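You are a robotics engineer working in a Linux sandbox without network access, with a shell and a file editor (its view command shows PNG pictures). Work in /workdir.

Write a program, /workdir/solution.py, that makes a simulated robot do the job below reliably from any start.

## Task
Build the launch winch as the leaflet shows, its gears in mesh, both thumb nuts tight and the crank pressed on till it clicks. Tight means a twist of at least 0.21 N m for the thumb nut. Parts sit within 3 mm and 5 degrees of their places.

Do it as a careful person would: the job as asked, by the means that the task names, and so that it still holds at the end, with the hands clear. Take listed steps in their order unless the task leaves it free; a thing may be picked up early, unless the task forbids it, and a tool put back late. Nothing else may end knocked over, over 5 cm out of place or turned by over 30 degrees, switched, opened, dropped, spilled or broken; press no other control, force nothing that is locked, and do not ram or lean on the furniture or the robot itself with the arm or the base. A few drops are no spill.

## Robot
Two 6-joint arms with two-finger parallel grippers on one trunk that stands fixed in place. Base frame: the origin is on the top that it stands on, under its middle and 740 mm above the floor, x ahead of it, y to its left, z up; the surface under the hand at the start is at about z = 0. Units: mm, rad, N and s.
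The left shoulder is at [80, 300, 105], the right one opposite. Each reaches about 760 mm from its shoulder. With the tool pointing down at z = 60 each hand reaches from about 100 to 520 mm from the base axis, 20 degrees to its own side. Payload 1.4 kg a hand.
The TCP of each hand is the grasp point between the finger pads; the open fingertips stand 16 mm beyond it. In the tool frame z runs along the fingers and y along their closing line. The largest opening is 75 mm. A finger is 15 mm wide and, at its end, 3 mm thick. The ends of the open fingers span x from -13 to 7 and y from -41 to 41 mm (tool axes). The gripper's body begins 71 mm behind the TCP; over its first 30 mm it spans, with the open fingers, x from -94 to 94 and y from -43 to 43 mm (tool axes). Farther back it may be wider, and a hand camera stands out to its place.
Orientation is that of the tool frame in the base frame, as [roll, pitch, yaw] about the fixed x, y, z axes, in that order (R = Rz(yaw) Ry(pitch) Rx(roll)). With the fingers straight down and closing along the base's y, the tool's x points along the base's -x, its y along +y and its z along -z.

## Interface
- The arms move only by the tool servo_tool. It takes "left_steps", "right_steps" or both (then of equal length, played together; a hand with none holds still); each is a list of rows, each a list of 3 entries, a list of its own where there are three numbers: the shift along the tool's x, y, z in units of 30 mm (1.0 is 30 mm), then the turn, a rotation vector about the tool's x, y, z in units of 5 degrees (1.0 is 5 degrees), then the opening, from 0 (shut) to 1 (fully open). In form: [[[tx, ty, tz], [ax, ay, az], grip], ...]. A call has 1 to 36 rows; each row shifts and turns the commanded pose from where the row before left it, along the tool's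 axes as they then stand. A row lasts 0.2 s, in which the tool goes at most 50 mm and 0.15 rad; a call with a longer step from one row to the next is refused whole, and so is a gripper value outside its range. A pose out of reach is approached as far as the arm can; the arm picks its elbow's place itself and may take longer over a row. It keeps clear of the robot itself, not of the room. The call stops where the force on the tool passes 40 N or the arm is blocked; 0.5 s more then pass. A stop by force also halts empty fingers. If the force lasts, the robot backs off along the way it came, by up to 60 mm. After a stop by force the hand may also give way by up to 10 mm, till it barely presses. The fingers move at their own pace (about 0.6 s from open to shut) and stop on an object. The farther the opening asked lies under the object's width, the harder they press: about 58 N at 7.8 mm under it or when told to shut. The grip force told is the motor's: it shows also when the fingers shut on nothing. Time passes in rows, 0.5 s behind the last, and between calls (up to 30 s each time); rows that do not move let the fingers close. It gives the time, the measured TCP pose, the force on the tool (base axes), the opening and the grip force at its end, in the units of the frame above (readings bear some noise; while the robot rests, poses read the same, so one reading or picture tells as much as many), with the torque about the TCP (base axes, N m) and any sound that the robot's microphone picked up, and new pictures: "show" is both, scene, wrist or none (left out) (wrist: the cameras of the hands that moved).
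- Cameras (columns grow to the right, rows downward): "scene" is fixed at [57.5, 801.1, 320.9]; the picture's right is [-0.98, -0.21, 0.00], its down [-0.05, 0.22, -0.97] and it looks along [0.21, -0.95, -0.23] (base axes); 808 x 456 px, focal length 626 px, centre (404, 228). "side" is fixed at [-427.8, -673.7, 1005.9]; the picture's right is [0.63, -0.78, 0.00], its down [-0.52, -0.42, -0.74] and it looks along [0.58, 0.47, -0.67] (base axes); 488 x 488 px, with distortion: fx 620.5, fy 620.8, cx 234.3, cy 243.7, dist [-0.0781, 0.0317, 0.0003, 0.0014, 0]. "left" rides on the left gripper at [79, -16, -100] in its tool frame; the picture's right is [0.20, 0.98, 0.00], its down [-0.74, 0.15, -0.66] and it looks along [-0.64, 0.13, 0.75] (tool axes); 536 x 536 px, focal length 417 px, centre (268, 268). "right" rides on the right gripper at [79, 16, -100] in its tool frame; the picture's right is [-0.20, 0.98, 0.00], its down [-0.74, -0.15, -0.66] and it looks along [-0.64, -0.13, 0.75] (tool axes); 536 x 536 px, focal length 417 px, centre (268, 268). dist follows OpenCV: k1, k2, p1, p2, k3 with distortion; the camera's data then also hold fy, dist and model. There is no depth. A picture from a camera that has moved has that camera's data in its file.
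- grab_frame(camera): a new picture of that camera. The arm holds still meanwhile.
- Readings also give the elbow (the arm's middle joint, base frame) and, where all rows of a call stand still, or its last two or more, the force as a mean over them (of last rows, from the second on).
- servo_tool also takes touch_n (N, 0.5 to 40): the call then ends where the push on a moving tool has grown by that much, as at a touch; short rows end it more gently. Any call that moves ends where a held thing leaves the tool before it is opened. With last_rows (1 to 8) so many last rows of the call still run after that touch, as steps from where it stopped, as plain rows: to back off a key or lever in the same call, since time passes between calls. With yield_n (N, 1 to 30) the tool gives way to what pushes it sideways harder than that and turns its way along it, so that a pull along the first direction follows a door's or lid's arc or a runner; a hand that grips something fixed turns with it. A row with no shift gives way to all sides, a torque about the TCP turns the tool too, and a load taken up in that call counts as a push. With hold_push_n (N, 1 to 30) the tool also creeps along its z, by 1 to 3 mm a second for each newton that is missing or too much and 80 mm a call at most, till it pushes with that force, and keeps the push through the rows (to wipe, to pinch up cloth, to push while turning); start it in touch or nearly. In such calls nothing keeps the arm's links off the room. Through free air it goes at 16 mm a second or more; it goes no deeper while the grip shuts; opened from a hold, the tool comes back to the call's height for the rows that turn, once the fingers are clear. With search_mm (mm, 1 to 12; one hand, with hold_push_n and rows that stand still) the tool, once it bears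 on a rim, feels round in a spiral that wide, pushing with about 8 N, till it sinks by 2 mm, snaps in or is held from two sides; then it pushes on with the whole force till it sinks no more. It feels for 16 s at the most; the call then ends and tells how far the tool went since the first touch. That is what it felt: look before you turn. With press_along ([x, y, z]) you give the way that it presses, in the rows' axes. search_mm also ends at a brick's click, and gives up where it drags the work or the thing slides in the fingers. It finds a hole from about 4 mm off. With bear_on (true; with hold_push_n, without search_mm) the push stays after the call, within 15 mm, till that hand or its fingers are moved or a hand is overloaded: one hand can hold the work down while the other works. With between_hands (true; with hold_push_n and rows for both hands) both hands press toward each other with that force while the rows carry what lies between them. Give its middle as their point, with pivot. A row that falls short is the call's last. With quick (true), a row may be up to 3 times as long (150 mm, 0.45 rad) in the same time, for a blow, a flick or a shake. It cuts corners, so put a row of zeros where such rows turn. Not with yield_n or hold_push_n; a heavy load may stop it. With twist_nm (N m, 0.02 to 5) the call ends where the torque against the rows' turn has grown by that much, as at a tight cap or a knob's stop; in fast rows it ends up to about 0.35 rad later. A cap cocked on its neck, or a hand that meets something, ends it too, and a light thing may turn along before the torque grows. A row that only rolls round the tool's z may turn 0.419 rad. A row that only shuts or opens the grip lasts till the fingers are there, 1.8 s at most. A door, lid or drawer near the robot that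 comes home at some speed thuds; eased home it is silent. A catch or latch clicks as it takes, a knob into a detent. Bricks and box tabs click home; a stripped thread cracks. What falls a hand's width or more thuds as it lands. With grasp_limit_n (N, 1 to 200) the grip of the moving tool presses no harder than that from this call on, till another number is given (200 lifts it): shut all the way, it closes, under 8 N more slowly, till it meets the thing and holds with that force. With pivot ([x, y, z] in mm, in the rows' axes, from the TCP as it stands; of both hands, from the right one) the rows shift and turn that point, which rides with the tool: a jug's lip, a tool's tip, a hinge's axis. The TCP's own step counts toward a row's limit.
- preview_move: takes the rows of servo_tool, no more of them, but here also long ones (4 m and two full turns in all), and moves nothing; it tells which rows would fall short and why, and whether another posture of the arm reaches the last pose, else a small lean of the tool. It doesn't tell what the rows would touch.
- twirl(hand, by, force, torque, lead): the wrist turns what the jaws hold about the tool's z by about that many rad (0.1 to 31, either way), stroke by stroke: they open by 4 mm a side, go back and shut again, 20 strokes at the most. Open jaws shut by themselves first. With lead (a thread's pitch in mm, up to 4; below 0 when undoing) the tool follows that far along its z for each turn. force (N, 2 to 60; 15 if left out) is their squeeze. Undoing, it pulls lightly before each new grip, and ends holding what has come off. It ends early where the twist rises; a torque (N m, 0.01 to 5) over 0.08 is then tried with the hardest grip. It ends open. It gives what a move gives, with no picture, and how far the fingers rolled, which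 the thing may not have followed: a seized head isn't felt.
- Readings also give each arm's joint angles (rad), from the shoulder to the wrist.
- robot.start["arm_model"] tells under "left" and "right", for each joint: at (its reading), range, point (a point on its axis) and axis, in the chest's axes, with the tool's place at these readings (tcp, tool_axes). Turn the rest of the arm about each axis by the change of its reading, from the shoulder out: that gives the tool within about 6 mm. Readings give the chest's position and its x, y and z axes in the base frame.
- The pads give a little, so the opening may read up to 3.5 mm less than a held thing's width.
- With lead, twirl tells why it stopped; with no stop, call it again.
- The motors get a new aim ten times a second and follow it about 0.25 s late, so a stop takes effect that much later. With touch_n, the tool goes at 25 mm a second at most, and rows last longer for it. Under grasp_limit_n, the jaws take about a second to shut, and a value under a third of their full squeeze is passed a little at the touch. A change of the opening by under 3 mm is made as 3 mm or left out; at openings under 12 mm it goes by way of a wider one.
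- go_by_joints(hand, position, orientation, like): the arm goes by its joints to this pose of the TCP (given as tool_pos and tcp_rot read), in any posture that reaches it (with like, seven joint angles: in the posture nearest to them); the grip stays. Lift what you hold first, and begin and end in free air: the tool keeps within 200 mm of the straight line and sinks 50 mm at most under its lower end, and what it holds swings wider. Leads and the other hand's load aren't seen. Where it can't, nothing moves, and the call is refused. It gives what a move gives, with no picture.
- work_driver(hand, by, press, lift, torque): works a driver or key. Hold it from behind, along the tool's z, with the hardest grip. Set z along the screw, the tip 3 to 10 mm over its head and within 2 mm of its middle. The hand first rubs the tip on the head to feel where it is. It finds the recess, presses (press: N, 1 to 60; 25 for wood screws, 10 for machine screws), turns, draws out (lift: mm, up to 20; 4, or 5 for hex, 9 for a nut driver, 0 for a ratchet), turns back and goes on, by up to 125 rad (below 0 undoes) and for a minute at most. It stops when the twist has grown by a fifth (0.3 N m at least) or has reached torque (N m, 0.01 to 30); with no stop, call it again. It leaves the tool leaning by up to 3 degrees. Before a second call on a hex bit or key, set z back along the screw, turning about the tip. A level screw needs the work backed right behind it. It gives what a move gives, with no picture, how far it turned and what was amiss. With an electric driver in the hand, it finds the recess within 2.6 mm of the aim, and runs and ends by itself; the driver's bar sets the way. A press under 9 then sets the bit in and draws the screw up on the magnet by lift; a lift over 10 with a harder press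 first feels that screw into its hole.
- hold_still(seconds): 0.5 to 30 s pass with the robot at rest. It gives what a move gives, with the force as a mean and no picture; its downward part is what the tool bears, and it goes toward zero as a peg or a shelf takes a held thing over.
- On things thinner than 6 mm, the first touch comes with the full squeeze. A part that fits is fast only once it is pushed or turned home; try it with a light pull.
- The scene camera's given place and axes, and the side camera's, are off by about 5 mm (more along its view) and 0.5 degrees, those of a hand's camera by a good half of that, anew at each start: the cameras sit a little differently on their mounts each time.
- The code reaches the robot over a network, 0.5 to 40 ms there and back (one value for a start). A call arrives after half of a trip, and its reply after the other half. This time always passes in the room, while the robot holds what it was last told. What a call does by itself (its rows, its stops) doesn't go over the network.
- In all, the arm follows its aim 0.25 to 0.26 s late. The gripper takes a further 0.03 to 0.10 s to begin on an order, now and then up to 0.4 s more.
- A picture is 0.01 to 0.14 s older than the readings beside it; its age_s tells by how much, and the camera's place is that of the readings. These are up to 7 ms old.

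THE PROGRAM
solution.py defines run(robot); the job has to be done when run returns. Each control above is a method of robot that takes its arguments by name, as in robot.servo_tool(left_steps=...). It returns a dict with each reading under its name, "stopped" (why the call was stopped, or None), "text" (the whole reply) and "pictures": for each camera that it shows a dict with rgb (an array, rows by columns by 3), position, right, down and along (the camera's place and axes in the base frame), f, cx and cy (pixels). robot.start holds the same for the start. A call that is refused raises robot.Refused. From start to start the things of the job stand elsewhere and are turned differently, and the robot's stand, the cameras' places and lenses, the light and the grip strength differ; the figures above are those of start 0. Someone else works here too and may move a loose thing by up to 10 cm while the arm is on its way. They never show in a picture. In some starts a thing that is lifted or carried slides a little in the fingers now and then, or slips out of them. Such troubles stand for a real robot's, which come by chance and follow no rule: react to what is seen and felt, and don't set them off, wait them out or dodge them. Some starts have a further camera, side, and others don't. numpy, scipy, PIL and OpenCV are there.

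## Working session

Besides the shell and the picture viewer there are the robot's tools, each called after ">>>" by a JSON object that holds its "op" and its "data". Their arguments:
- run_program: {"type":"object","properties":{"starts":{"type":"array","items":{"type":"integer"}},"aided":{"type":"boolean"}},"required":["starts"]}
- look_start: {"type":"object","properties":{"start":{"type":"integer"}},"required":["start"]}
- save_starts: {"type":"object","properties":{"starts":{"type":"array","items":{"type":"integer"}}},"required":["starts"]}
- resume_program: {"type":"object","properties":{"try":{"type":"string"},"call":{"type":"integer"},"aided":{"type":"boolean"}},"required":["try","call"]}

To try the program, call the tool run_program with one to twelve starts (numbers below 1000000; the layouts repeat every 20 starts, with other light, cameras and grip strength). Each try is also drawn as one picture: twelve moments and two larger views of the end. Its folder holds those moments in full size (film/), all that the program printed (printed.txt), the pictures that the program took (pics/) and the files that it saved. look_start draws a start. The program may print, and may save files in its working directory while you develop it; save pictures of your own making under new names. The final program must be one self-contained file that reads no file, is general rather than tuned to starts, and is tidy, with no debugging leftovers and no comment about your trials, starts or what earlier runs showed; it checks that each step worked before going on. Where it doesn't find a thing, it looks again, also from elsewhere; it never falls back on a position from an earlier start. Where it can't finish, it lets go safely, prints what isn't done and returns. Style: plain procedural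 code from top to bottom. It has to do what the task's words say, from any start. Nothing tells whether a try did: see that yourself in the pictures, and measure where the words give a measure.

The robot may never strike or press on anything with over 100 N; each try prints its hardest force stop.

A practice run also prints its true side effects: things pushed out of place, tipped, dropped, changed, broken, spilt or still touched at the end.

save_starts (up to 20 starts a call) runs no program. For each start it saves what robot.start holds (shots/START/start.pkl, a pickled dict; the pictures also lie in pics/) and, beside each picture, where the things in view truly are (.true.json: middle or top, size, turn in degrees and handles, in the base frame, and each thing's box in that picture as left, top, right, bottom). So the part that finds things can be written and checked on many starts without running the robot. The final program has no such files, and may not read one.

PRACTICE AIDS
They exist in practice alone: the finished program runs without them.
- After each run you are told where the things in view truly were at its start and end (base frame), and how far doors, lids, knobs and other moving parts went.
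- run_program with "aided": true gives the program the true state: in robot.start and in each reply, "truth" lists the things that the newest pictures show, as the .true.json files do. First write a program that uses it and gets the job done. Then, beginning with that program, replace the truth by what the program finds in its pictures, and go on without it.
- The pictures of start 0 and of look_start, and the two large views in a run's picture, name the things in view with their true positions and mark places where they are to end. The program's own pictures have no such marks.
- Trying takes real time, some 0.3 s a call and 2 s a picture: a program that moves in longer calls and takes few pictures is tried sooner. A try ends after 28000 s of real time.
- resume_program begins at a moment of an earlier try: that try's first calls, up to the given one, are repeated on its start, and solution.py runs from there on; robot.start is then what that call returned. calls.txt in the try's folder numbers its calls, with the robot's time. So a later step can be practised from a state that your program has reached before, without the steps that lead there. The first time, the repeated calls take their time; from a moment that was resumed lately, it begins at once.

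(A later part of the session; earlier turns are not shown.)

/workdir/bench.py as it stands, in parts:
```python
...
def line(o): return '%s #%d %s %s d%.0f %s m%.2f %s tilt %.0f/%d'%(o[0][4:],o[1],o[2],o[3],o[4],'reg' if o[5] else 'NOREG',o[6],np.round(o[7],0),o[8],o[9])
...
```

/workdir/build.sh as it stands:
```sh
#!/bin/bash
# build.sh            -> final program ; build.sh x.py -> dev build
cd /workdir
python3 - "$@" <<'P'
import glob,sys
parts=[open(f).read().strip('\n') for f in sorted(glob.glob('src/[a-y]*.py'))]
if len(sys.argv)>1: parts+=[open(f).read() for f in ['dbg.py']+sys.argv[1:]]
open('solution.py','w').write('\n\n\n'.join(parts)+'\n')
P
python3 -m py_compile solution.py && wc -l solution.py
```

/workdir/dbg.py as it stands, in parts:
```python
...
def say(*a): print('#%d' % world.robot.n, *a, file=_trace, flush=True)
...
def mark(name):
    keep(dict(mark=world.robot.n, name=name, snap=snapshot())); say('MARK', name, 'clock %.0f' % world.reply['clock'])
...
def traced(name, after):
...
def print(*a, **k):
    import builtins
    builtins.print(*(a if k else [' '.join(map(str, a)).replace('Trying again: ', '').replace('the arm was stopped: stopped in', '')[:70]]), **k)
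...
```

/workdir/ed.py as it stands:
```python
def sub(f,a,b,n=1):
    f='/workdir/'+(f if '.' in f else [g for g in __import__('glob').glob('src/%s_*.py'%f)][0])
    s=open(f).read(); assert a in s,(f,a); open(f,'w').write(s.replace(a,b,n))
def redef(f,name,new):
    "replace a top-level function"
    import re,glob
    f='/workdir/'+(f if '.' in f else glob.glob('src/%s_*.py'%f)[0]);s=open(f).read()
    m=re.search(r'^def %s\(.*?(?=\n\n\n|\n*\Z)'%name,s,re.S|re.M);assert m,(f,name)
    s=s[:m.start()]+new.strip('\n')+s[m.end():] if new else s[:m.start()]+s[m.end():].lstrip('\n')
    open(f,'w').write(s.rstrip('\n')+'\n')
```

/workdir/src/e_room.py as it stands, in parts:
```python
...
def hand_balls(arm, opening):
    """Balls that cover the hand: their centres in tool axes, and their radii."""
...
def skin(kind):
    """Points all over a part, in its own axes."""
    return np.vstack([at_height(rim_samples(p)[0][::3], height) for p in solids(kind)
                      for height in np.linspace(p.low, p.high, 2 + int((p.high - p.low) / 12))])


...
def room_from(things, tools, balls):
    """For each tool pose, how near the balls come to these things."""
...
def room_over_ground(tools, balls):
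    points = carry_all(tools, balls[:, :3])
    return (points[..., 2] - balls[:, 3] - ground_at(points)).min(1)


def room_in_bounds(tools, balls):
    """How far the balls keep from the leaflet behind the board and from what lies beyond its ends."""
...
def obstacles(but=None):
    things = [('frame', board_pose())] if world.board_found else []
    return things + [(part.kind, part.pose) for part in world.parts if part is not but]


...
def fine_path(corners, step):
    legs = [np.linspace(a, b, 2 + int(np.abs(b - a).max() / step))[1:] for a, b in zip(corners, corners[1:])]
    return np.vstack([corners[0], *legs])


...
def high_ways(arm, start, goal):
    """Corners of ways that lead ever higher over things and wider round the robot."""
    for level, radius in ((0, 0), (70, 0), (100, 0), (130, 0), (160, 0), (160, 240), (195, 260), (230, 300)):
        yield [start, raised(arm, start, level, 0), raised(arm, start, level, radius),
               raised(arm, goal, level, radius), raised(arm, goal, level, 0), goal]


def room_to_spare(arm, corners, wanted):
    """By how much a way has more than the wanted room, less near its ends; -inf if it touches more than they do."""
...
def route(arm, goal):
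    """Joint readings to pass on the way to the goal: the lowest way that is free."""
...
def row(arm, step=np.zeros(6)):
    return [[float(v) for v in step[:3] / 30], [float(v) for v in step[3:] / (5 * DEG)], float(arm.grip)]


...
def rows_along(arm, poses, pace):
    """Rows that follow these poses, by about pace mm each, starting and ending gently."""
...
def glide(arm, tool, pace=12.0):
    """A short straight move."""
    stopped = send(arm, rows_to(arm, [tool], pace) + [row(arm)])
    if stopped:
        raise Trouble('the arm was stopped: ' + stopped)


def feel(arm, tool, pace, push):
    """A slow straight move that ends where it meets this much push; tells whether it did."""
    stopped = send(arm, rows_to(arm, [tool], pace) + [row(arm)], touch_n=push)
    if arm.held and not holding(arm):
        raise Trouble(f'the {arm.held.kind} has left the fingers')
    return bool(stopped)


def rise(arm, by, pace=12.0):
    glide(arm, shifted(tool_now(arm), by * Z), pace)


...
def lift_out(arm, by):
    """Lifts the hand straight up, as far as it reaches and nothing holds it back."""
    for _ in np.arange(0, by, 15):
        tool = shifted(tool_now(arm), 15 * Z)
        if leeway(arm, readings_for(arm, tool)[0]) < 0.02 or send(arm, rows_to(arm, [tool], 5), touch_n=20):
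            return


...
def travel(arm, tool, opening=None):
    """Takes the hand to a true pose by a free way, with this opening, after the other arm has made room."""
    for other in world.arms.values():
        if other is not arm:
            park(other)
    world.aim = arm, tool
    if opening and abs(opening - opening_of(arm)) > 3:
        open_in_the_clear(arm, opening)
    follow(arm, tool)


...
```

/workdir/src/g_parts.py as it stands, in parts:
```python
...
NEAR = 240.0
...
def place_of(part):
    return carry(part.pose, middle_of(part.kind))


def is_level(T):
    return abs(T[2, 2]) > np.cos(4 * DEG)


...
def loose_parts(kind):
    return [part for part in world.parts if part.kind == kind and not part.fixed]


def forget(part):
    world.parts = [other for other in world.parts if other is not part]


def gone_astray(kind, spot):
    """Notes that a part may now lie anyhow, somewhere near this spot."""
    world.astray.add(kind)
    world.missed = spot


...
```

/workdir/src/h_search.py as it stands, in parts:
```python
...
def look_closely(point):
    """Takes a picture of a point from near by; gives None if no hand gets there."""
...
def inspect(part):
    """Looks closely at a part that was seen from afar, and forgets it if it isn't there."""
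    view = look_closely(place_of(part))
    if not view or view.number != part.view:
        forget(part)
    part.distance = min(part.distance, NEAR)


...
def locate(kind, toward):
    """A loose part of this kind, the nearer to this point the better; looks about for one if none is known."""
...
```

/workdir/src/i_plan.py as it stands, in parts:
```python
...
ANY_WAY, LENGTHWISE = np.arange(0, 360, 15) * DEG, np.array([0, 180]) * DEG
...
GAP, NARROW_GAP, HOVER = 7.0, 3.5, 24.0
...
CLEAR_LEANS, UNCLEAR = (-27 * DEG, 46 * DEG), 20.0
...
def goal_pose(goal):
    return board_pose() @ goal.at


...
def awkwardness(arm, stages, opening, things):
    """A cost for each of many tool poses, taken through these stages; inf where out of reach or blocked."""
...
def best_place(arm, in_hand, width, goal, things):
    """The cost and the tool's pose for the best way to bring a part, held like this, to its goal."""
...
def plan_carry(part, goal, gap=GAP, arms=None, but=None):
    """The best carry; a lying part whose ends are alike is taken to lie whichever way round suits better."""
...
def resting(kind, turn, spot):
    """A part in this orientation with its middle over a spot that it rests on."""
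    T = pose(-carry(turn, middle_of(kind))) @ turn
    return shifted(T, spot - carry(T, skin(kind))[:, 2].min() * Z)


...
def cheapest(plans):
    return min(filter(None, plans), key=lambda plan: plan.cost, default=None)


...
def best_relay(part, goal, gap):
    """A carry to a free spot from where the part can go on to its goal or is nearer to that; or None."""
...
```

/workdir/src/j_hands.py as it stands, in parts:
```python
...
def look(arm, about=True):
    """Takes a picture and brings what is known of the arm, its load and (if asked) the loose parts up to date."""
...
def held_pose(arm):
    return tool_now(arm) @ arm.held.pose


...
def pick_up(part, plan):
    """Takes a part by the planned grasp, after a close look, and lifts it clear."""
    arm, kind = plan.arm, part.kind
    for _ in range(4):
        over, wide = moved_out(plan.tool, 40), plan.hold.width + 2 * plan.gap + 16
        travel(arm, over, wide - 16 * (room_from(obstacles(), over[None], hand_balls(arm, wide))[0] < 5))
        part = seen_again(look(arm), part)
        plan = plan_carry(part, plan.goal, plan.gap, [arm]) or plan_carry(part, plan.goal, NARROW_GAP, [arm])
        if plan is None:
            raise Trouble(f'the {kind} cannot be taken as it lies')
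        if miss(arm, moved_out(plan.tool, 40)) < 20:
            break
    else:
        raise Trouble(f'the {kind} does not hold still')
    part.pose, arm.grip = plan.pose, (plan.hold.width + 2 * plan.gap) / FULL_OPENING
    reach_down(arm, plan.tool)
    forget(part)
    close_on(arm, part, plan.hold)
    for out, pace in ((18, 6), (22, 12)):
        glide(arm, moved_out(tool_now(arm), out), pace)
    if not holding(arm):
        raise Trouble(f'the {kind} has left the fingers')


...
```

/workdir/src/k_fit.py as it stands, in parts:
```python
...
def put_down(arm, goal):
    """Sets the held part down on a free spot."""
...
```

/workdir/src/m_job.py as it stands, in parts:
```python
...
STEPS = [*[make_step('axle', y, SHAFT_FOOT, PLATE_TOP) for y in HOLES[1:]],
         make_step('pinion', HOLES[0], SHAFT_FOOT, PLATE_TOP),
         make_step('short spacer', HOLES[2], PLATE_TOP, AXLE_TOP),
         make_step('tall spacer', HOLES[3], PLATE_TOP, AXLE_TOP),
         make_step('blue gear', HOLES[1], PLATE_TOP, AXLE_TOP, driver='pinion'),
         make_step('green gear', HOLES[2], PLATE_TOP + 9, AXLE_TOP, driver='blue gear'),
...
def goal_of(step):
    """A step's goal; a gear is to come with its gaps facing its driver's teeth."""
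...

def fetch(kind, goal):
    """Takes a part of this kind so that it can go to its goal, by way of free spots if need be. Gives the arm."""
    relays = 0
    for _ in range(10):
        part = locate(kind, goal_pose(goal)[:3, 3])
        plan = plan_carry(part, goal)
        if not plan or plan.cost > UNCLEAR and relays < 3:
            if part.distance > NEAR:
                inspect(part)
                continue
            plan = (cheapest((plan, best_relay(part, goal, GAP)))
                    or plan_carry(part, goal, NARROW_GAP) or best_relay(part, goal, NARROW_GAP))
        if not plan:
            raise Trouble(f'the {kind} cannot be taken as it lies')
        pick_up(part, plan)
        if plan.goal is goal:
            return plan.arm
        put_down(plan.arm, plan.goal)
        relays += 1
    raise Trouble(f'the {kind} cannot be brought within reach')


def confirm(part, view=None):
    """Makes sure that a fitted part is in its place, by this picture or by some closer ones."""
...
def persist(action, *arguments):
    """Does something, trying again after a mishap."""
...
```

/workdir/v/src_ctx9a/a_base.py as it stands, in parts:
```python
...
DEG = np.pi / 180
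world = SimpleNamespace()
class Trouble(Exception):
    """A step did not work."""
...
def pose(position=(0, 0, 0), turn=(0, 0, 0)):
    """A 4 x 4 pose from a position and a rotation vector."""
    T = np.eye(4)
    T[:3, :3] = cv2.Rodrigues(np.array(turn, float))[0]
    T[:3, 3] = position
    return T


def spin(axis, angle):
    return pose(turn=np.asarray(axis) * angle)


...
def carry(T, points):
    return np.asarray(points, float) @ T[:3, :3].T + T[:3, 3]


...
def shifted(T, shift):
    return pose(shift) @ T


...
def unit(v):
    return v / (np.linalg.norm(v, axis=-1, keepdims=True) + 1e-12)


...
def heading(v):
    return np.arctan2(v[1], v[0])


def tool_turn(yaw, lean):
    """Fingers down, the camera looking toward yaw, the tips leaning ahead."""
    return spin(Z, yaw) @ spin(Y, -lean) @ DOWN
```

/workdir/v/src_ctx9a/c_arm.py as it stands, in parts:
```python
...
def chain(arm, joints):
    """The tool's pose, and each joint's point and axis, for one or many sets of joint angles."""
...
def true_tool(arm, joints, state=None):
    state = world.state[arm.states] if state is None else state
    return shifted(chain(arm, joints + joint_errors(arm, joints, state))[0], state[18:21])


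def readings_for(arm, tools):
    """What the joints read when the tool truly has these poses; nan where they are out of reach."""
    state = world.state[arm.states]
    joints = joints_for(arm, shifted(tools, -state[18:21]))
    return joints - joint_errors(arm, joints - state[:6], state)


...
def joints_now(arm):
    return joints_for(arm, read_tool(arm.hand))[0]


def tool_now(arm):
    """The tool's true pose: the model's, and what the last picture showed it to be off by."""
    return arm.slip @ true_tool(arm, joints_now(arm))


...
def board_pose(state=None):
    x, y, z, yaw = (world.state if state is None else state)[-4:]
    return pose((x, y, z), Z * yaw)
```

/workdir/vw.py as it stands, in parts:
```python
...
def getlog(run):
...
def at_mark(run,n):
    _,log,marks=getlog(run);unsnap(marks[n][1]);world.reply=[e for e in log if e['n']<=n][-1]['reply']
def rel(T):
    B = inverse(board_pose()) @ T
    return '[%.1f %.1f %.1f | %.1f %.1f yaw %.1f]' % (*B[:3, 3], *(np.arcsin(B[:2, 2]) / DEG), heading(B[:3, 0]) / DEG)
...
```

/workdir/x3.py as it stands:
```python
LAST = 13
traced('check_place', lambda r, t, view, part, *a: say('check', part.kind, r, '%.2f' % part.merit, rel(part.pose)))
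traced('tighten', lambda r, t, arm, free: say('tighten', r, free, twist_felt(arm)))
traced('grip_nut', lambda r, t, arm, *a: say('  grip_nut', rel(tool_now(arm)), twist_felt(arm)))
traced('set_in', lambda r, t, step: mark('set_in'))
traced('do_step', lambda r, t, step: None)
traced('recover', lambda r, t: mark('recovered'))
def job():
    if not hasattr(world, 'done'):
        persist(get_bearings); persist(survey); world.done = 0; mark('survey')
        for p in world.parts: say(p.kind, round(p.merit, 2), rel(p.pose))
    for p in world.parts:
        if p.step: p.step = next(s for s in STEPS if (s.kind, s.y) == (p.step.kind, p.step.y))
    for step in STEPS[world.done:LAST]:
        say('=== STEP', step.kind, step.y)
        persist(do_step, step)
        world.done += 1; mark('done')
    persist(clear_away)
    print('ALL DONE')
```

```bash
cd /workdir; export OMP_NUM_THREADS=1; python3 - <<'P'
from ed import *
sub('j','''        plan = plan_carry(part, plan.goal, plan.gap, [arm]) or plan_carry(part, plan.goal, NARROW_GAP, [arm])
        if plan is None:
''','''        plan = part.kind == kind and (plan_carry(part, plan.goal, plan.gap, [arm]) or plan_carry(part, plan.goal, NARROW_GAP, [arm]))
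        if not plan:
''')
P
cat > t45.py <<'P'
from vw import *
at_mark('019_start59',138)
for p in world.parts:
    if p.kind=='axle': print(p.kind,p.fixed,rel(p.pose),round(p.merit,2),round(p.distance))
part=[p for p in loose_parts('axle')][0]
g=goal_of(STEPS[2])
for gap in (7,3.5):
    t=time.time();pl=plan_carry(part,g,gap);print(gap,pl and pl.cost,time.time()-t)
    t=time.time();pl=best_relay(part,g,gap);print(gap,pl and pl.cost,time.time()-t)
for e in getlog('019_start59')[1][-12:]:
    for t in e['reply'].get('truth') or []:
        if 'axle' in t['name']: print(e['n'],t)
P
python3 t45.py; python3 vw.py 019_start59 135
```

```text
axle True [0.1 17.1 12.1 | 0.6 0.2 yaw -60.0] 0.94 500
axle True [-0.1 -23.2 11.9 | 0.3 -0.4 yaw 165.3] 0.94 500
axle False [18.4 -42.3 31.9 | 0.7 89.2 yaw 68.6] 0.76 186
7 None 1.3526504039764404
7 None 8.064474105834961
3.5 None 1.4714629650115967
3.5 30.723732435258842 11.85707139968872
127 {'name': 'steel axle', 'centre': [175.0, 139.0, 84.0], 'size': [10.0, 10.0, 70.0], 'yaw': -90.0, 'tilt': 1, 'foot_top_z': [49.0, 119.0]}
127 {'name': 'steel axle', 'centre': [235.0, -93.0, 48.0], 'size': [10.0, 10.0, 70.0], 'yaw': -150.0, 'tilt': 0, 'foot_top_z': [13.0, 83.0]}
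127 {'name': 'steel axle', 'centre': [235.0, -133.0, 48.0], 'size': [10.0, 10.0, 70.0], 'yaw': 68.0, 'tilt': 0, 'foot_top_z': [13.0, 83.0]}
128 {'name': 'steel axle', 'centre': [254.0, -117.0, 32.0], 'size': [10.0, 10.0, 70.0], 'yaw': 179.0, 'tilt': 90, 'foot_top_z': [25.0, 39.0]}
128 {'name': 'steel axle', 'centre': [235.0, -93.0, 48.0], 'size': [10.0, 10.0, 70.0], 'yaw': -150.0, 'tilt': 0, 'foot_top_z': [13.0, 83.0]}
128 {'name': 'steel axle', 'centre': [235.0, -133.0, 48.0], 'size': [10.0, 10.0, 70.0], 'yaw': 68.0, 'tilt': 0, 'foot_top_z': [13.0, 83.0]}
129 {'name': 'steel axle', 'centre': [254.0, -117.0, 32.0], 'size': [10.0, 10.0, 70.0], 'yaw': 179.0, 'tilt': 90, 'foot_top_z': [25.0, 39.0]}
129 {'name': 'steel axle', 'centre': [235.0, -93.0, 48.0], 'size': [10.0, 10.0, 70.0], 'yaw': -150.0, 'tilt': 0, 'foot_top_z': [13.0, 83.0]}
129 {'name': 'steel axle', 'centre': [235.0, -133.0, 48.0], 'size': [10.0, 10.0, 70.0], 'yaw': 68.0, 'tilt': 0, 'foot_top_z': [13.0, 83.0]}
130 {'name': 'steel axle', 'centre': [254.0, -117.0, 32.0], 'size': [10.0, 10.0, 70.0], 'yaw': 179.0, 'tilt': 90, 'foot_top_z': [25.0, 39.0]}
130 {'name': 'steel axle', 'centre': [235.0, -93.0, 48.0], 'size': [10.0, 10.0, 70.0], 'yaw': -150.0, 'tilt': 0, 'foot_top_z': [13.0, 83.0]}
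130 {'name': 'steel axle', 'centre': [235.0, -133.0, 48.0], 'size': [10.0, 10.0, 70.0], 'yaw': 68.0, 'tilt': 0, 'foot_top_z': [13.0, 83.0]}
131 {'name': 'steel axle', 'centre': [254.0, -117.0, 32.0], 'size': [10.0, 10.0, 70.0], 'yaw': 179.0, 'tilt': 90, 'foot_top_z': [25.0, 39.0]}
131 {'name': 'steel axle', 'centre': [235.0, -93.0, 48.0], 'size': [10.0, 10.0, 70.0], 'yaw': -150.0, 'tilt': 0, 'foot_top_z': [13.0, 83.0]}
131 {'name': 'steel axle', 'centre': [235.0, -133.0, 48.0], 'size': [10.0, 10.0, 70.0], 'yaw': 68.0, 'tilt': 0, 'foot_top_z': [13.0, 83.0]}
132 {'name': 'steel axle', 'centre': [254.0, -117.0, 32.0], 'size': [10.0, 10.0, 70.0], 'yaw': 179.0, 'tilt': 90, 'foot_top_z': [25.0, 39.0]}
132 {'name': 'steel axle', 'centre': [235.0, -93.0, 48.0], 'size': [10.0, 10.0, 70.0], 'yaw': -150.0, 'tilt': 0, 'foot_top_z': [13.0, 83.0]}
132 {'name': 'steel axle', 'centre': [235.0, -133.0, 48.0], 'size': [10.0, 10.0, 70.0], 'yaw': 68.0, 'tilt': 0, 'foot_top_z': [13.0, 83.0]}
133 {'name': 'steel axle', 'centre': [254.0, -117.0, 32.0], 'size': [10.0, 10.0, 70.0], 'yaw': 179.0, 'tilt': 90, 'foot_top_z': [25.0, 39.0]}
133 {'name': 'steel axle', 'centre': [235.0, -93.0, 48.0], 'size': [10.0, 10.0, 70.0], 'yaw': -150.0, 'tilt': 0, 'foot_top_z': [13.0, 83.0]}
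133 {'name': 'steel axle', 'centre': [235.0, -133.0, 48.0], 'size': [10.0, 10.0, 70.0], 'yaw': 68.0, 'tilt': 0, 'foot_top_z': [13.0, 83.0]}
134 {'name': 'steel axle', 'centre': [254.0, -117.0, 32.0], 'size': [10.0, 10.0, 70.0], 'yaw': 179.0, 'tilt': 90, 'foot_top_z': [25.0, 39.0]}
134 {'name': 'steel axle', 'centre': [235.0, -93.0, 48.0], 'size': [10.0, 10.0, 70.0], 'yaw': -150.0, 'tilt': 0, 'foot_top_z': [13.0, 83.0]}
134 {'name': 'steel axle', 'centre': [235.0, -133.0, 48.0], 'size': [10.0, 10.0, 70.0], 'yaw': 68.0, 'tilt': 0, 'foot_top_z': [13.0, 83.0]}
135 {'name': 'steel axle', 'centre': [254.0, -117.0, 32.0], 'size': [10.0, 10.0, 70.0], 'yaw': 179.0, 'tilt': 90, 'foot_top_z': [25.0, 39.0]}
135 {'name': 'steel axle', 'centre': [235.0, -93.0, 48.0], 'size': [10.0, 10.0, 70.0], 'yaw': -150.0, 'tilt': 0, 'foot_top_z': [13.0, 83.0]}
135 {'name': 'steel axle', 'centre': [235.0, -133.0, 48.0], 'size': [10.0, 10.0, 70.0], 'yaw': 68.0, 'tilt': 0, 'foot_top_z': [13.0, 83.0]}
136 {'name': 'steel axle', 'centre': [254.0, -117.0, 32.0], 'size': [10.0, 10.0, 70.0], 'yaw': 179.0, 'tilt': 90, 'foot_top_z': [25.0, 39.0]}
136 {'name': 'steel axle', 'centre': [235.0, -93.0, 48.0], 'size': [10.0, 10.0, 70.0], 'yaw': -150.0, 'tilt': 0, 'foot_top_z': [13.0, 83.0]}
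136 {'name': 'steel axle', 'centre': [235.0, -133.0, 48.0], 'size': [10.0, 10.0, 70.0], 'yaw': 68.0, 'tilt': 0, 'foot_top_z': [13.0, 83.0]}
137 {'name': 'steel axle', 'centre': [254.0, -117.0, 32.0], 'size': [10.0, 10.0, 70.0], 'yaw': 179.0, 'tilt': 90, 'foot_top_z': [25.0, 39.0]}
137 {'name': 'steel axle', 'centre': [235.0, -93.0, 48.0], 'size': [10.0, 10.0, 70.0], 'yaw': -150.0, 'tilt': 0, 'foot_top_z': [13.0, 83.0]}
137 {'name': 'steel axle', 'centre': [235.0, -133.0, 48.0], 'size': [10.0, 10.0, 70.0], 'yaw': 68.0, 'tilt': 0, 'foot_top_z': [13.0, 83.0]}
138 {'name': 'steel axle', 'centre': [254.0, -117.0, 32.0], 'size': [10.0, 10.0, 70.0], 'yaw': 179.0, 'tilt': 90, 'foot_top_z': [25.0, 39.0]}
138 {'name': 'steel axle', 'centre': [235.0, -93.0, 48.0], 'size': [10.0, 10.0, 70.0], 'yaw': -150.0, 'tilt': 0, 'foot_top_z': [13.0, 83.0]}
138 {'name': 'steel axle', 'centre': [235.0, -133.0, 48.0], 'size': [10.0, 10.0, 70.0], 'yaw': 68.0, 'tilt': 0, 'foot_top_z': [13.0, 83.0]}
135 True [('bridge', np.float64(0.98), '[122.9 -0.1 18.5 | 0.1 0.0 yaw -0.1]'), ('crank', np.float64(0.78), '[120.2 160.2 19.5 | -46.0 43.8 yaw -134.4]'), ('axle', np.float32(0.79), '[18.4 -42.3 31.8 | 0.7 89.2 yaw 88.1]')]
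```

View /workdir/v/a.png

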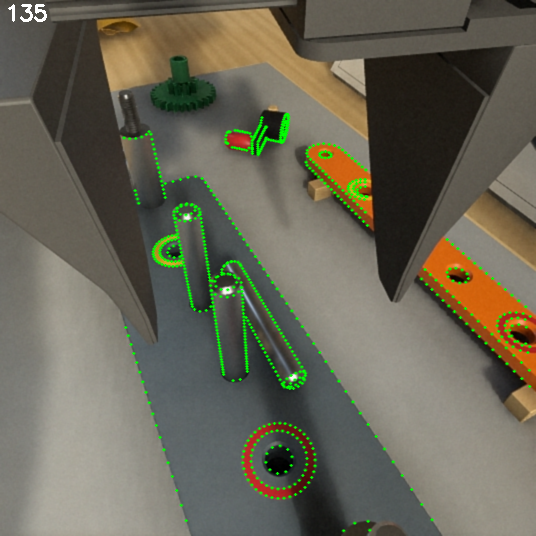

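```bash
cd /workdir; export OMP_NUM_THREADS=1; cat >> src/j_hands.py <<'P'


# ---------------------------------------------------------------- a part that no grasp fits

STROKE = 45.0


def shove_lines(part):
    """Lines along which a fingertip may push a part: what that gains in room, the start and the way."""
    points, things = carry(part.pose, skin(part.kind)), obstacles(but=part)
    balls, lines = np.c_[points, np.zeros(len(points))], []
    inward = unit((carry(board_pose(), (-80, 0, 0)) - place_of(part)) * [1, 1, 0])
    for yaw in ANY_WAY:
        way, across = spin(Z, yaw)[:3, :2].T
        moves = np.array([pose(share * STROKE * way + 2.5 * Z) for share in (0, 0.25, 0.5, 0.75)])
        room = np.minimum(room_from(things, moves, balls[points[:, 2] > points[:, 2].min() + 3]), room_in_bounds(moves, balls))
        if room.min() > min(room[0] - 1.5, 3) and room_over_ground(moves, balls).min() > -2:
            rear = points[points @ way < (points @ way).min() + 1.5].mean(0)
            rear[2] = max(points[:, 2].min() + 2.5, rear[2] - 6)
            gain = room[-1] - room[0] + 6 * way @ inward
            lines += [(gain - abs(aside) / 2, rear - 11 * way + aside * across, way) for aside in (0, 5, -5, 9, -9)]
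    return lines


def best_shove(part, arms):
    """The arm, its tool's pose and the way for pushing a part to where it has more room."""
    turns = np.array([tool_turn(yaw, lean * DEG) @ pose((-0.7, 0, -15)) for yaw in ANY_WAY for lean in (-16, 8, 32)])
    own, options = [(part.kind, part.pose)], []
    for gain, start, way in sorted(shove_lines(part), key=lambda line: -line[0]):
        for arm in arms if len(options) < 12 else ():
            tools, balls = shifted(turns, start), hand_balls(arm, 0)
            tools = tools[(room_from(own, tools, balls) > 2) & (room_from(own, shifted(tools, 14 * way), balls[:24]) < -1)]
            if len(tools):
                stages = [shifted(tools, shift) for shift in (0 * Z, STROKE * way / 2, STROKE * way, 20 * Z, 40 * Z)]
                costs = awkwardness(arm, stages, 0, obstacles(but=part)) + world.chance.uniform(0, 2)
                if np.isfinite(costs.min()):
                    options.append((costs.min() - gain / 4, arm, tools[costs.argmin()], way))
    if not options:
        raise Trouble(f'the {part.kind} cannot be taken as it lies')
    return min(options, key=lambda option: option[0])[1:]


def shove(part):
    """Pushes a part a short way with the shut fingertips, and looks where it has got to."""
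    arm, tool, way = best_shove(part, world.arms.values())
    travel(arm, shifted(tool, 40 * Z), 0)
    look(arm, about=False)
    if any(feel(arm, shifted(tool, up * Z), 4, 8) for up in (12, 3, 0)):
        rise(arm, 3)
    feel(arm, shifted(tool_now(arm), STROKE * way), 3, 7)
    glide(arm, shifted(tool_now(arm), 3 * (Z - way)), 4)
    lift_out(arm, 45)
    forget(part)
    gone_astray(part.kind, place_of(part) + STROKE * way / 2)
    look_closely(world.missed)
P
python3 - <<'P'
from ed import *
sub('e',"if opening and abs(","if opening is not None and abs(")
redef('m','fetch','''
def fetch(kind, goal):
    """Takes a part of this kind so that it can go to its goal, by way of free spots if need be. Gives the arm."""
    relays = 0
    for _ in range(10):
        part = locate(kind, goal_pose(goal)[:3, 3])
        plan = plan_carry(part, goal)
        if not plan or plan.cost > UNCLEAR and relays < 3:
            if part.distance > NEAR:
                inspect(part)
                continue
            plan = (cheapest((plan, best_relay(part, goal, GAP)))
                    or plan_carry(part, goal, NARROW_GAP) or best_relay(part, goal, NARROW_GAP))
        if not plan or tries_at(part) == 5 and not is_level(part.pose):
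            shove(part)
            continue
        pick_up(part, plan)
        if plan.goal is goal:
            return plan.arm
        put_down(plan.arm, plan.goal)
        relays += 1
    raise Trouble(f'the {kind} cannot be brought within reach')
''')
redef('h','promise','''
def tries_at(part):
    """How often the present step has gone for a part in this one's place."""
    return sum(np.linalg.norm(place_of(part) - spot) < 25 for spot in world.tried)


def promise(part):
    return part.merit - 0.08 * tries_at(part)
''')
P
cat > t45.py <<'P'
from vw import *
at_mark('019_start59',138)
part=[p for p in loose_parts('axle')][0]
def lay(kind,x,y,z,yaw,tilt=90):
    T=resting(kind,spin(Z,yaw*DEG)@spin(Y,tilt*DEG),carry(board_pose(),(x,y,z)));part.kind=kind;part.pose=T
for c in [None,('axle',-41.2,0,8.6,90),('axle',41.2,30,8.6,90),('axle',-40.5,230,8.6,90),('axle',-120.2,0,0,90),('axle',0,-3,26.6,0),('axle',10.2,-3,26.6,90),('axle',0,125.2,8.6,0),('short spacer',-45.2,0,8.6,0,0),('short spacer',-40.7,0,8.6,0,90),('nut',-49.6,0,8.6,0,180),('pinion',-50.2,0,8.6,90,98),('axle',98,0,8.6,90),('axle',123,0,8.6,90)]:
    if c: lay(*c)
    g=goal_of(next(s for s in STEPS[2:] if s.kind==part.kind));out=[]
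    t=time.time()
    pl=plan_carry(part,g) or best_relay(part,g,GAP);pl2=pl or plan_carry(part,g,NARROW_GAP) or best_relay(part,g,NARROW_GAP);t1=time.time()
    try:
        arm,tool,way=best_shove(part,world.arms.values());s='%s %s way %.0f'%(arm.hand[0],rel(tool@pose((0,0,15))),heading(way)/DEG)
    except Trouble: s='NONE'
    print(c,'wide' if pl else 'narrow' if pl2 else 'NOGRASP','%.0fs'%(t1-t),s,'%.1fs'%(time.time()-t1))
P
python3 t45.py
```

```text
None narrow 23s r [14.1 36.4 29.4 | -15.5 3.8 yaw 166.0] way -75 0.5s
('axle', -41.2, 0, 8.6, 90) NOGRASP 9s r [-45.6 47.7 11.2 | -0.1 8.0 yaw -89.0] way -105 1.6s
('axle', 41.2, 30, 8.6, 90) NOGRASP 9s r [44.2 77.2 10.9 | -16.0 -0.3 yaw -179.0] way -75 1.7s
('axle', -40.5, 230, 8.6, 90) NOGRASP 6s l [-31.6 275.3 11.2 | 8.0 0.1 yaw -179.0] way -90 1.3s
('axle', -120.2, 0, 0, 90) NOGRASP 9s r [-124.9 -43.0 2.6 | -5.7 5.5 yaw -44.0] way 90 1.0s
('axle', 0, -3, 26.6, 0) wide 2s NONE 0.4s
('axle', 10.2, -3, 26.6, 90) NOGRASP 14s l [-2.7 39.0 28.9 | -13.7 -8.2 yaw -149.0] way -45 0.5s
('axle', 0, 125.2, 8.6, 0) NOGRASP 7s l [46.5 126.2 10.9 | -11.0 -11.4 yaw -134.0] way 165 0.8s
('short spacer', -45.2, 0, 8.6, 0, 0) wide 1s l [-45.2 21.9 10.9 | 16.0 0.3 yaw 1.0] way -120 1.6s
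('short spacer', -40.7, 0, 8.6, 0, 90) wide 1s r [-42.5 -21.3 12.9 | 16.0 0.3 yaw 1.0] way 105 1.6s
('nut', -49.6, 0, 8.6, 0, 180) NOGRASP 3s r [-45.2 25.9 11.2 | -0.1 8.0 yaw -89.0] way -120 1.5s
('pinion', -50.2, 0, 8.6, 90, 98) narrow 16s r [-45.7 55.8 11.2 | -0.1 8.0 yaw -89.0] way -135 1.2s
('axle', 98, 0, 8.6, 90) NOGRASP 17s r [98.9 48.9 11.2 | -0.1 8.0 yaw -89.0] way -120 1.4s
('axle', 123, 0, 8.6, 90) NOGRASP 17s NONE 2.2s
```

```bash
cd /workdir; export OMP_NUM_THREADS=1; python3 - <<'P'
from ed import *
sub('j','''    travel(arm, shifted(tool, 40 * Z), 0)
    look(arm, about=False)
''','''    travel(arm, shifted(tool, 40 * Z), 0)
    before = place_of(part)
    look(arm)
    tool = shifted(tool, place_of(part) - before)
''')
sub('x3.py','''    for step in STEPS[world.done:LAST]:
        say('=== STEP', step.kind, step.y)
        persist(do_step, step)
        world.done += 1; mark('done')
    persist(clear_away)
    print('ALL DONE')''','''    try:
        for step in STEPS[world.done:LAST]:
            say('=== STEP', step.kind, step.y)
            persist(do_step, step)
            world.done += 1; mark('done')
        print('ALL DONE')
    except Trouble:
        print('GAVE UP', world.done); persist(recover)
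    persist(clear_away)''')
sub('x3.py',"def job():","""traced('shove', lambda r, t, part: mark('shove'))
traced('best_shove', lambda r, t, part, arms: say('best_shove', part.kind, rel(part.pose), r[0].hand, rel(r[1]), r[2]))
traced('locate', lambda r, t, *a: say('locate', r.kind, '%.2f d%.0f' % (r.merit, r.distance), rel(r.pose)))
traced('fallen_into_place', lambda r, t, *a: r and say('FALLEN INTO PLACE'))
traced('route', lambda r, t, arm, goal: arm.held and say('route', 'low' if len(r) == 4 else 'high', np.round(true_tool(arm, np.array(r))[:, 2, 3]), '%.1fs' % t))
def job():""")
P
cat > x4.py <<'P'
exec(open('/workdir/x3.py').read())
_dice = np.random.default_rng(int(time.time() * 1000) % 100000 + os.getpid())
_send, _bring, _dropped, _tries_at, _shove_next = send, bring, set(), tries_at, []
ODDS = {'axle': 0.2, 'pinion': 0.4, 'short spacer': 0.3, 'tall spacer': 0.3, 'nut': 0.35}
def bring(arm, goal):
    global send
    key = (world.done, goal.entry > 0)
    if key not in _dropped and _dice.random() < ODDS.get(arm.held.kind, 0.5) * (1 if goal.entry else 0.3):
        def dropping(arm, rows, **o):
            global send
            if not arm.held: return _send(arm, rows, **o)
            send = _send; k = int(_dice.integers(2, max(len(rows) - 1, 3))); g = (arm.held.hold.width + 14) / 75
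            _send(arm, rows[:k] + [[r[0], r[1], g] for r in rows[k:k + 2]] + [[[0, 0, 0], [0, 0, 0], g]] * 2 + [row(arm)] * 3)
            say('DROP', arm.held.kind, rel(held_pose(arm)), 'row', k, 'of', len(rows))
            return 'DROP ' + arm.held.kind
        send = dropping
    _dropped.add(key)
    try: return _bring(arm, goal)
    finally: send = _send
def tries_at(part):
    import sys
    if sys._getframe(1).f_code.co_name == 'fetch' and part.kind == 'axle' and not is_level(part.pose) and part.distance < NEAR and not _shove_next:
        _shove_next.append(1); return 5
    return _tries_at(part)
P
./build.sh x4.py; cat > t46.py <<'P'
from vw import *
run='018_start27';_,log,marks=getlog(run)
for n,(name,_) in marks.items():
    if name!='pick_up': continue
    at_mark(run,n);arm=next(a for a in world.arms.values() if a.held)
    step=STEPS[world.done];goal=goal_of(step)
    c,tool=best_place(arm,arm.held.pose,arm.held.hold.width,goal,obstacles())
    if not np.isfinite(c): continue
    g=readings_for(arm,shifted(tool,(goal.entry+HOVER)*Z))[0];t=time.time();r=route(arm,g);t=time.time()-t
    old=None
    for cs in high_ways(arm,joints_now(arm),g):
        if room_to_spare(arm,cs,12)>=0: old=cs;break
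    f=lambda r:(np.round(true_tool(arm,np.array(r))[:,2,3]),len(rows_along(arm,chain(arm,fine_path(r,0.05))[0],28.)))
    print(step.kind,*f(r),'| old',*(f(old) if old else ()),'%.1fs'%t)
P
python3 t46.py
```

```text
2767 solution.py
axle [102. 122. 122. 108.] 12 | old [102. 102. 102. 108. 108. 108.] 12 0.1s
axle [103. 123. 123. 107.] 12 | old [103. 195. 195. 195. 195. 107.] 18 0.1s
axle [104. 124. 124. 105.] 15 | old [104. 160. 160. 160. 160. 105.] 18 0.1s
pinion [ 94. 114. 114. 102.] 13 | old [ 94. 195. 195. 195. 195. 102.] 19 0.1s
short spacer [ 65. 110. 110. 124.] 15 | old [ 65. 160. 160. 160. 160. 124.] 15 0.1s
short spacer [ 65. 110. 110. 123.] 12 | old [ 65. 160. 160. 160. 160. 123.] 11 0.1s
tall spacer [ 65. 110. 110. 125.] 26 | old [ 65. 160. 160. 160. 160. 125.] 31 0.3s
tall spacer [ 64. 160. 160. 160. 160. 124.] 11 | old [ 64. 160. 160. 160. 160. 124.] 11 0.2s
blue gear [ 79.  99.  99. 143.] 17 | old [ 79.  79.  79. 143. 143. 143.] 16 0.1s
green gear [ 79. 124. 124. 142.] 19 | old [ 79.  79.  79. 142. 142. 142.] 15 0.3s
drum [ 77. 122. 122. 138.] 15 | old [ 77. 160. 160. 160. 160. 138.] 18 0.5s
bridge [ 63. 100. 100. 132. 132. 132.] 7 | old [ 63. 100. 100. 132. 132. 132.] 7 0.2s
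nut [ 63. 108. 108. 134.] 15 | old [ 63. 100. 100. 134. 134. 134.] 12 0.2s
nut [ 65. 110. 110. 134.] 14 | old [ 65. 100. 100. 134. 134. 134.] 11 0.2s
nut [ 66. 130. 130. 135. 135. 135.] 16 | old [ 66. 130. 130. 135. 135. 135.] 16 0.4s
crank [ 68. 195. 195. 155. 195. 155.] 27 | old [ 68. 195. 195. 155. 195. 155.] 27 0.9s
crank [ 87. 160. 160. 161. 161. 161.] 18 | old [ 87. 160. 160. 161. 161. 161.] 18 0.4s
```

>>> {"op": "run_program", "data": {"starts": [61,64,66,70], "aided": true}}

```text
start 61: the program ran to its end; ended at 5534 s after 2339 calls; force stops 0; side effects: none; picture: runs/021_start61/film.png
truly, at the start (base frame, mm): steel axle middle [225.0, 90.0, 44.0], turned -90.0 degrees; steel axle middle [225.0, 54.0, 44.0], turned -90.0 degrees; steel axle middle [225.0, 18.0, 44.0], turned -90.0 degrees; pinion shaft middle [28.0, 131.0, 42.0], turned -120.0 degrees; short spacer middle [237.0, -361.0, 14.0], turned 6.0 degrees; tall spacer middle [268.0, -433.0, 18.0], turned -146.0 degrees; double gear middle [364.0, -457.0, 32.0], turned 40.0 degrees; double gear middle [319.0, 134.0, 27.0], turned 111.0 degrees; drum gear middle [379.0, -331.0, 23.0], turned 89.0 degrees; bridge plate middle [408.0, -160.0, 23.0], turned -90.0 degrees; thumb nut middle [263.0, 9.0, 16.0], turned 137.0 degrees; thumb nut middle [230.0, -446.0, 16.0], turned -90.0 degrees; winch crank middle [463.0, -18.0, 19.0], turned 121.0 degrees; duster middle [281.0, 364.0, 18.0], its own corners [[375.0, 416.0, 5.0], [372.0, 329.0, 10.0], [190.0, 357.0, 1.0], [243.0, 450.0, 1.0]], 25% lying open; winch board middle [320.0, -160.0, 11.0], turned -90.0 degrees; winch frame middle [285.0, -160.0, 51.0], turned -90.0 degrees
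truly, at the end (base frame, mm): steel axle middle [285.0, -183.0, 48.0], turned -91.0 degrees; steel axle middle [285.0, -143.0, 48.0], turned -105.0 degrees; steel axle middle [285.0, -223.0, 48.0], turned 27.0 degrees; pinion shaft middle [285.0, -103.0, 55.0], turned -151.0 degrees; short spacer middle [285.0, -183.0, 32.0], turned 35.0 degrees; tall spacer middle [284.0, -223.0, 36.0], turned -101.0 degrees; double gear middle [285.0, -143.0, 50.0], turned -13.0 degrees; double gear middle [285.0, -183.0, 54.0], turned 82.0 degrees; drum gear middle [285.0, -223.0, 59.0], turned 105.0 degrees; bridge plate middle [285.0, -160.0, 77.0], turned -90.0 degrees; thumb nut middle [284.0, -265.0, 88.0], turned -156.0 degrees; thumb nut middle [285.0, -55.0, 88.0], turned -105.0 degrees; winch crank middle [366.0, -323.0, 19.0], turned -4.0 degrees; duster middle [281.0, 364.0, 18.0], its own corners [[375.0, 416.0, 5.0], [372.0, 329.0, 10.0], [190.0, 357.0, 1.0], [243.0, 450.0, 1.0]], 25% lying open; teal t-shirt middle [293.0, -661.0, 32.0], its own corners (two of the hem, then the upper outer ends) [[214.0, -665.0, 1.0], [286.0, -657.0, 1.0], [342.0, -759.0, 1.0], [238.0, -584.0, 1.0]], the middle of its top edge [377.0, -683.0, 5.0], 21% lying open; red tape gun middle [364.0, 719.0, 29.0], turned 10.0 degrees
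the arm was stopped: DROP axle.
the axle is not where it was.
the axle cannot be set down as it is held.
the axle cannot be taken as it lies.
the arm was stopped: DROP axle.
the axle does not go home.
the arm was stopped: DROP drum.
the arm was stopped: DROP nut.
the nut cannot be set down as it is held.
the arm was stopped: DROP crank.
the arm was stopped: DROP crank.
no crank is to be found.
the crank cannot be brought within reach.
the crank cannot be brought within reach.
no crank is to be found.
no crank is to be found.
no crank is to be found.
no crank is to be found.
no crank is to be found.
no crank is to be found.
no crank is to be found.
GAVE UP 12
real 6089 cpu 1030 MB 227 calls 2339 clock 5534

start 64: the program ran to its end; ended at 5735 s after 2262 calls; force stops 0; side effects: none; picture: runs/021_start64/film.png
truly, at the start (base frame, mm): steel axle middle [225.0, 190.0, 44.0], turned -90.0 degrees; steel axle middle [225.0, 154.0, 44.0], turned -90.0 degrees; steel axle middle [225.0, 118.0, 44.0], turned -90.0 degrees; pinion shaft middle [119.0, 221.0, 42.0], turned 90.0 degrees; short spacer middle [309.0, -336.0, 14.0], turned -4.0 degrees; tall spacer middle [215.0, -292.0, 18.0], turned -90.0 degrees; double gear middle [410.0, -367.0, 32.0], turned 98.0 degrees; double gear middle [286.0, 193.0, 27.0], turned -62.0 degrees; drum gear middle [300.0, -240.0, 23.0], turned -80.0 degrees; bridge plate middle [408.0, -60.0, 23.0], turned -90.0 degrees; thumb nut middle [356.0, -56.0, 16.0], turned 12.0 degrees; thumb nut middle [386.0, -304.0, 16.0], turned -169.0 degrees; winch crank middle [455.0, 140.0, 19.0], turned 89.0 degrees; duster middle [281.0, 464.0, 18.0], its own corners [[375.0, 516.0, 5.0], [372.0, 429.0, 10.0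], [190.0, 457.0, 1.0], [243.0, 550.0, 1.0]], 25% lying open; winch frame middle [285.0, -60.0, 51.0], turned -90.0 degrees; winch board middle [320.0, -60.0, 11.0], turned -90.0 degrees
truly, at the end (base frame, mm): steel axle middle [285.0, -83.0, 48.0], turned -89.0 degrees; steel axle middle [285.0, -123.0, 48.0], turned 28.0 degrees; steel axle middle [285.0, -43.0, 48.0], turned -151.0 degrees; pinion shaft middle [285.0, -3.0, 55.0], turned 45.0 degrees; short spacer middle [285.0, -83.0, 32.0], turned 40.0 degrees; tall spacer middle [285.0, -123.0, 36.0], turned -88.0 degrees; double gear middle [285.0, -43.0, 50.0], turned 20.0 degrees; double gear middle [285.0, -83.0, 54.0], turned 93.0 degrees; drum gear middle [285.0, -123.0, 59.0], turned 23.0 degrees; bridge plate middle [336.0, -84.0, 13.0], turned -91.0 degrees; thumb nut middle [365.0, -46.0, 16.0], turned -31.0 degrees; thumb nut middle [386.0, -304.0, 16.0], turned -169.0 degrees; winch crank middle [455.0, 140.0, 19.0], turned 89.0 degrees; teal t-shirt middle [293.0, -561.0, 32.0], its own corners (two of the hem, then the upper outer ends) [[214.0, -565.0, 1.0], [286.0, -557.0, 1.0], [342.0, -659.0, 1.0], [238.0, -484.0, 1.0]], the middle of its top edge [377.0, -583.0, 5.0], 21% lying open; duster middle [281.0, 464.0, 18.0], its own corners [[375.0, 516.0, 5.0], [372.0, 429.0, 10.0], [190.0, 457.0, 1.0], [243.0, 550.0, 1.0]], 25% lying open; red tape gun middle [364.0, 819.0, 29.0], turned 10.0 degrees
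the arm was stopped: DROP axle.
the arm was stopped: DROP green gear.
the arm was stopped: DROP bridge.
the bridge cannot be brought within reach.
the bridge cannot be brought within reach.
the bridge is not where it was.
the bridge is not where it was.
the bridge is not where it was.
the bridge is not where it was.
the bridge cannot be brought within reach.
the bridge is not where it was.
no bridge is to be found.
no bridge is to be found.
no bridge is to be found.
GAVE UP 9
real 5691 cpu 1074 MB 238 calls 2262 clock 5735

start 66: the program ran to its end; ended at 2722 s after 1301 calls; force stops 0; side effects: none; picture: runs/021_start66/film.png
truly, at the start (base frame, mm): steel axle middle [225.0, 390.0, 44.0], turned -90.0 degrees; steel axle middle [225.0, 354.0, 44.0], turned -90.0 degrees; steel axle middle [225.0, 318.0, 44.0], turned -90.0 degrees; pinion shaft middle [117.0, 484.0, 42.0], turned -140.0 degrees; short spacer middle [215.0, -38.0, 14.0], turned -90.0 degrees; tall spacer middle [228.0, -74.0, 18.0], turned -19.0 degrees; double gear middle [383.0, -144.0, 32.0], turned 28.0 degrees; double gear middle [379.0, 410.0, 27.0], turned 103.0 degrees; drum gear middle [300.0, -40.0, 23.0], turned -80.0 degrees; bridge plate middle [408.0, 140.0, 23.0], turned -90.0 degrees; thumb nut middle [356.0, 169.0, 16.0], turned -66.0 degrees; thumb nut middle [290.0, -187.0, 12.0], turned 11.0 degrees; winch crank middle [434.0, 313.0, 19.0], turned 123.0 degrees; teal t-shirt middle [293.0, -361.0, 32.0], its own corners (two of the hem, then the upper outer ends) [[214.0, -365.0, 1.0], [286.0, -357.0, 1.0], [342.0, -459.0, 1.0], [238.0, -284.0, 1.0]], the middle of its top edge [377.0, -383.0, 5.0], 21% lying open; winch board middle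 [320.0, 140.0, 11.0], turned -90.0 degrees; winch frame middle [285.0, 140.0, 51.0], turned -90.0 degrees
truly, at the end (base frame, mm): steel axle middle [285.0, 117.0, 48.0], turned -80.0 degrees; steel axle middle [285.0, 77.0, 48.0], turned 175.0 degrees; steel axle middle [285.0, 157.0, 48.0], turned -135.0 degrees; pinion shaft middle [285.0, 197.0, 55.0], turned 75.0 degrees; short spacer middle [285.0, 117.0, 32.0], turned 16.0 degrees; tall spacer middle [285.0, 77.0, 36.0], turned 113.0 degrees; double gear middle [285.0, 157.0, 50.0], turned 33.0 degrees; double gear middle [285.0, 117.0, 54.0], turned 86.0 degrees; drum gear middle [285.0, 77.0, 59.0], turned -10.0 degrees; bridge plate middle [285.0, 140.0, 77.0], turned -90.0 degrees; thumb nut middle [285.0, 245.0, 88.0], turned -162.0 degrees; thumb nut middle [285.0, 35.0, 88.0], turned 134.0 degrees; winch crank middle [295.0, 199.0, 103.0], turned 14.0 degrees; teal t-shirt middle [293.0, -361.0, 32.0], its own corners (two of the hem, then the upper outer ends) [[214.0, -365.0, 1.0], [286.0, -357.0, 1.0], [342.0, -459.0, 1.0], [238.0, -284.0, 1.0]], the middle of its top edge [377.0, -383.0, 5.0], 21% lying open; duster middle [281.0, 664.0, 18.0], its own corners [[375.0, 716.0, 5.0], [372.0, 629.0, 10.0], [190.0, 657.0, 1.0], [243.0, 750.0, 1.0]], 25% lying open; winch frame middle [285.0, 140.0, 51.0], turned -90.0 degrees
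the arm was stopped: DROP axle.
 row 9 (left hand): the held thing left the tool; the commanded pose i
the axle is not where it was.
the axle cannot be taken as it lies.
the axle is not where it was.
the place is out of reach.
 row 4 (right hand): the held thing left the tool; the commanded pose 
the axle is not where it was.
the axle is not in the fingers.
the axle is not where it was.
the axle cannot be set down as it is held.
 row 5 (right hand): the held thing left the tool; the commanded pose 
the arm was stopped: DROP pinion.
the short spacer cannot be set down as it is held.
the arm was stopped: DROP blue gear.
no blue gear is to be found.
the arm was stopped: DROP drum.
 row 11 (left hand): the held thing left the tool; the commanded pose 
ALL DONE
real 3582 cpu 517 MB 232 calls 1301 clock 2722

start 70: the program ran to its end; ended at 2601 s after 1145 calls; force stops 0; side effects: none; picture: runs/021_start70/film.png
truly, at the start (base frame, mm): steel axle middle [175.0, 190.0, 44.0], turned -90.0 degrees; steel axle middle [175.0, 154.0, 44.0], turned -90.0 degrees; steel axle middle [175.0, 118.0, 44.0], turned -90.0 degrees; pinion shaft middle [23.0, 150.0, 42.0], turned 155.0 degrees; short spacer middle [172.0, -269.0, 14.0], turned 101.0 degrees; tall spacer middle [173.0, -321.0, 18.0], turned 21.0 degrees; double gear middle [259.0, -372.0, 32.0], turned 143.0 degrees; double gear middle [252.0, 180.0, 27.0], turned -85.0 degrees; drum gear middle [298.0, -229.0, 23.0], turned -92.0 degrees; bridge plate middle [358.0, -60.0, 23.0], turned -90.0 degrees; thumb nut middle [399.0, 36.0, 16.0], turned 96.0 degrees; thumb nut middle [377.0, -390.0, 9.0], turned 140.0 degrees; winch crank middle [301.0, 65.0, 19.0], turned -51.0 degrees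; duster middle [231.0, 464.0, 18.0], its own corners [[325.0, 516.0, 5.0], [322.0, 429.0, 10.0], [140.0, 457.0, 1.0], [193.0, 550.0, 1.0]], 25% lying open; winch leaflet middle [541.0, -47.0, 133.0], turned -91.0 degrees; winch board middle [270.0, -60.0, 11.0], turned -90.0 degrees
truly, at the end (base frame, mm): steel axle middle [235.0, -123.0, 48.0], turned -168.0 degrees; steel axle middle [235.0, -43.0, 48.0], turned -135.0 degrees; steel axle middle [235.0, -83.0, 48.0], turned -106.0 degrees; pinion shaft middle [235.0, -3.0, 55.0], turned 149.0 degrees; tall spacer middle [235.0, -123.0, 36.0], turned 170.0 degrees; double gear middle [235.0, -43.0, 50.0], turned 129.0 degrees; double gear middle [235.0, -83.0, 54.0], turned 163.0 degrees; drum gear middle [235.0, -124.0, 59.0], turned 7.0 degrees; bridge plate middle [235.0, -61.0, 77.0], turned -90.0 degrees; thumb nut middle [235.0, 45.0, 88.0], turned -17.0 degrees; thumb nut middle [235.0, -165.0, 88.0], turned -154.0 degrees; winch crank middle [302.0, 64.0, 19.0], turned -51.0 degrees; duster middle [231.0, 464.0, 18.0], its own corners [[325.0, 516.0, 5.0], [322.0, 429.0, 10.0], [140.0, 457.0, 1.0], [193.0, 550.0, 1.0]], 25% lying open; teal t-shirt middle [243.0, -561.0, 32.0], its own corners (two of the hem, then the upper outer ends) [[164.0, -565.0, 1.0], [236.0, -557.0, 1.0], [292.0, -659.0, 1.0], [188.0, -484.0, 1.0]], the middle of its top edge [327.0, -583.0, 5.0], 21% lying open; red tape gun middle [314.0, 819.0, 29.0], turned 10.0 degrees
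the arm was stopped: DROP green gear.
the arm was stopped: DROP nut.
the nut cannot be taken as it lies.
the nut cannot be taken as it lies.
the nut has not stayed in its place.
no nut is to be found.
no nut is to be found.
no nut is to be found.
no nut is to be found.
no nut is to be found.
no nut is to be found.
no nut is to be found.
no nut is to be found.
GAVE UP 11
real 2773 cpu 275 MB 228 calls 1145 clock 2601
```

```bash
cd /workdir; for r in 61 64 66 70; do wc -l runs/021_start$r/trace.txt; done; cat tr
```

```text
2985 runs/021_start61/trace.txt
2651 runs/021_start64/trace.txt
1714 runs/021_start66/trace.txt
1444 runs/021_start70/trace.txt
#!/bin/bash
# tr RUN from to : compact trace lines between call numbers
awk -v a=$2 -v b=$3 '{n=substr($1,2)+0; if (substr($1,1,1)!="#" || (n>=a && n<=b)) print}' runs/$1/trace.txt | grep "^#" | grep -v MARK | sed 's/slip \[[^]]*\]//; s/  */ /g; s/\[ /[/g; s/ [0-9.]*s$//; s/TOUCH([^)]*)[^)]*)/TOUCH/; s/ inhand.*//' | cut -c1-${4:-150}
```

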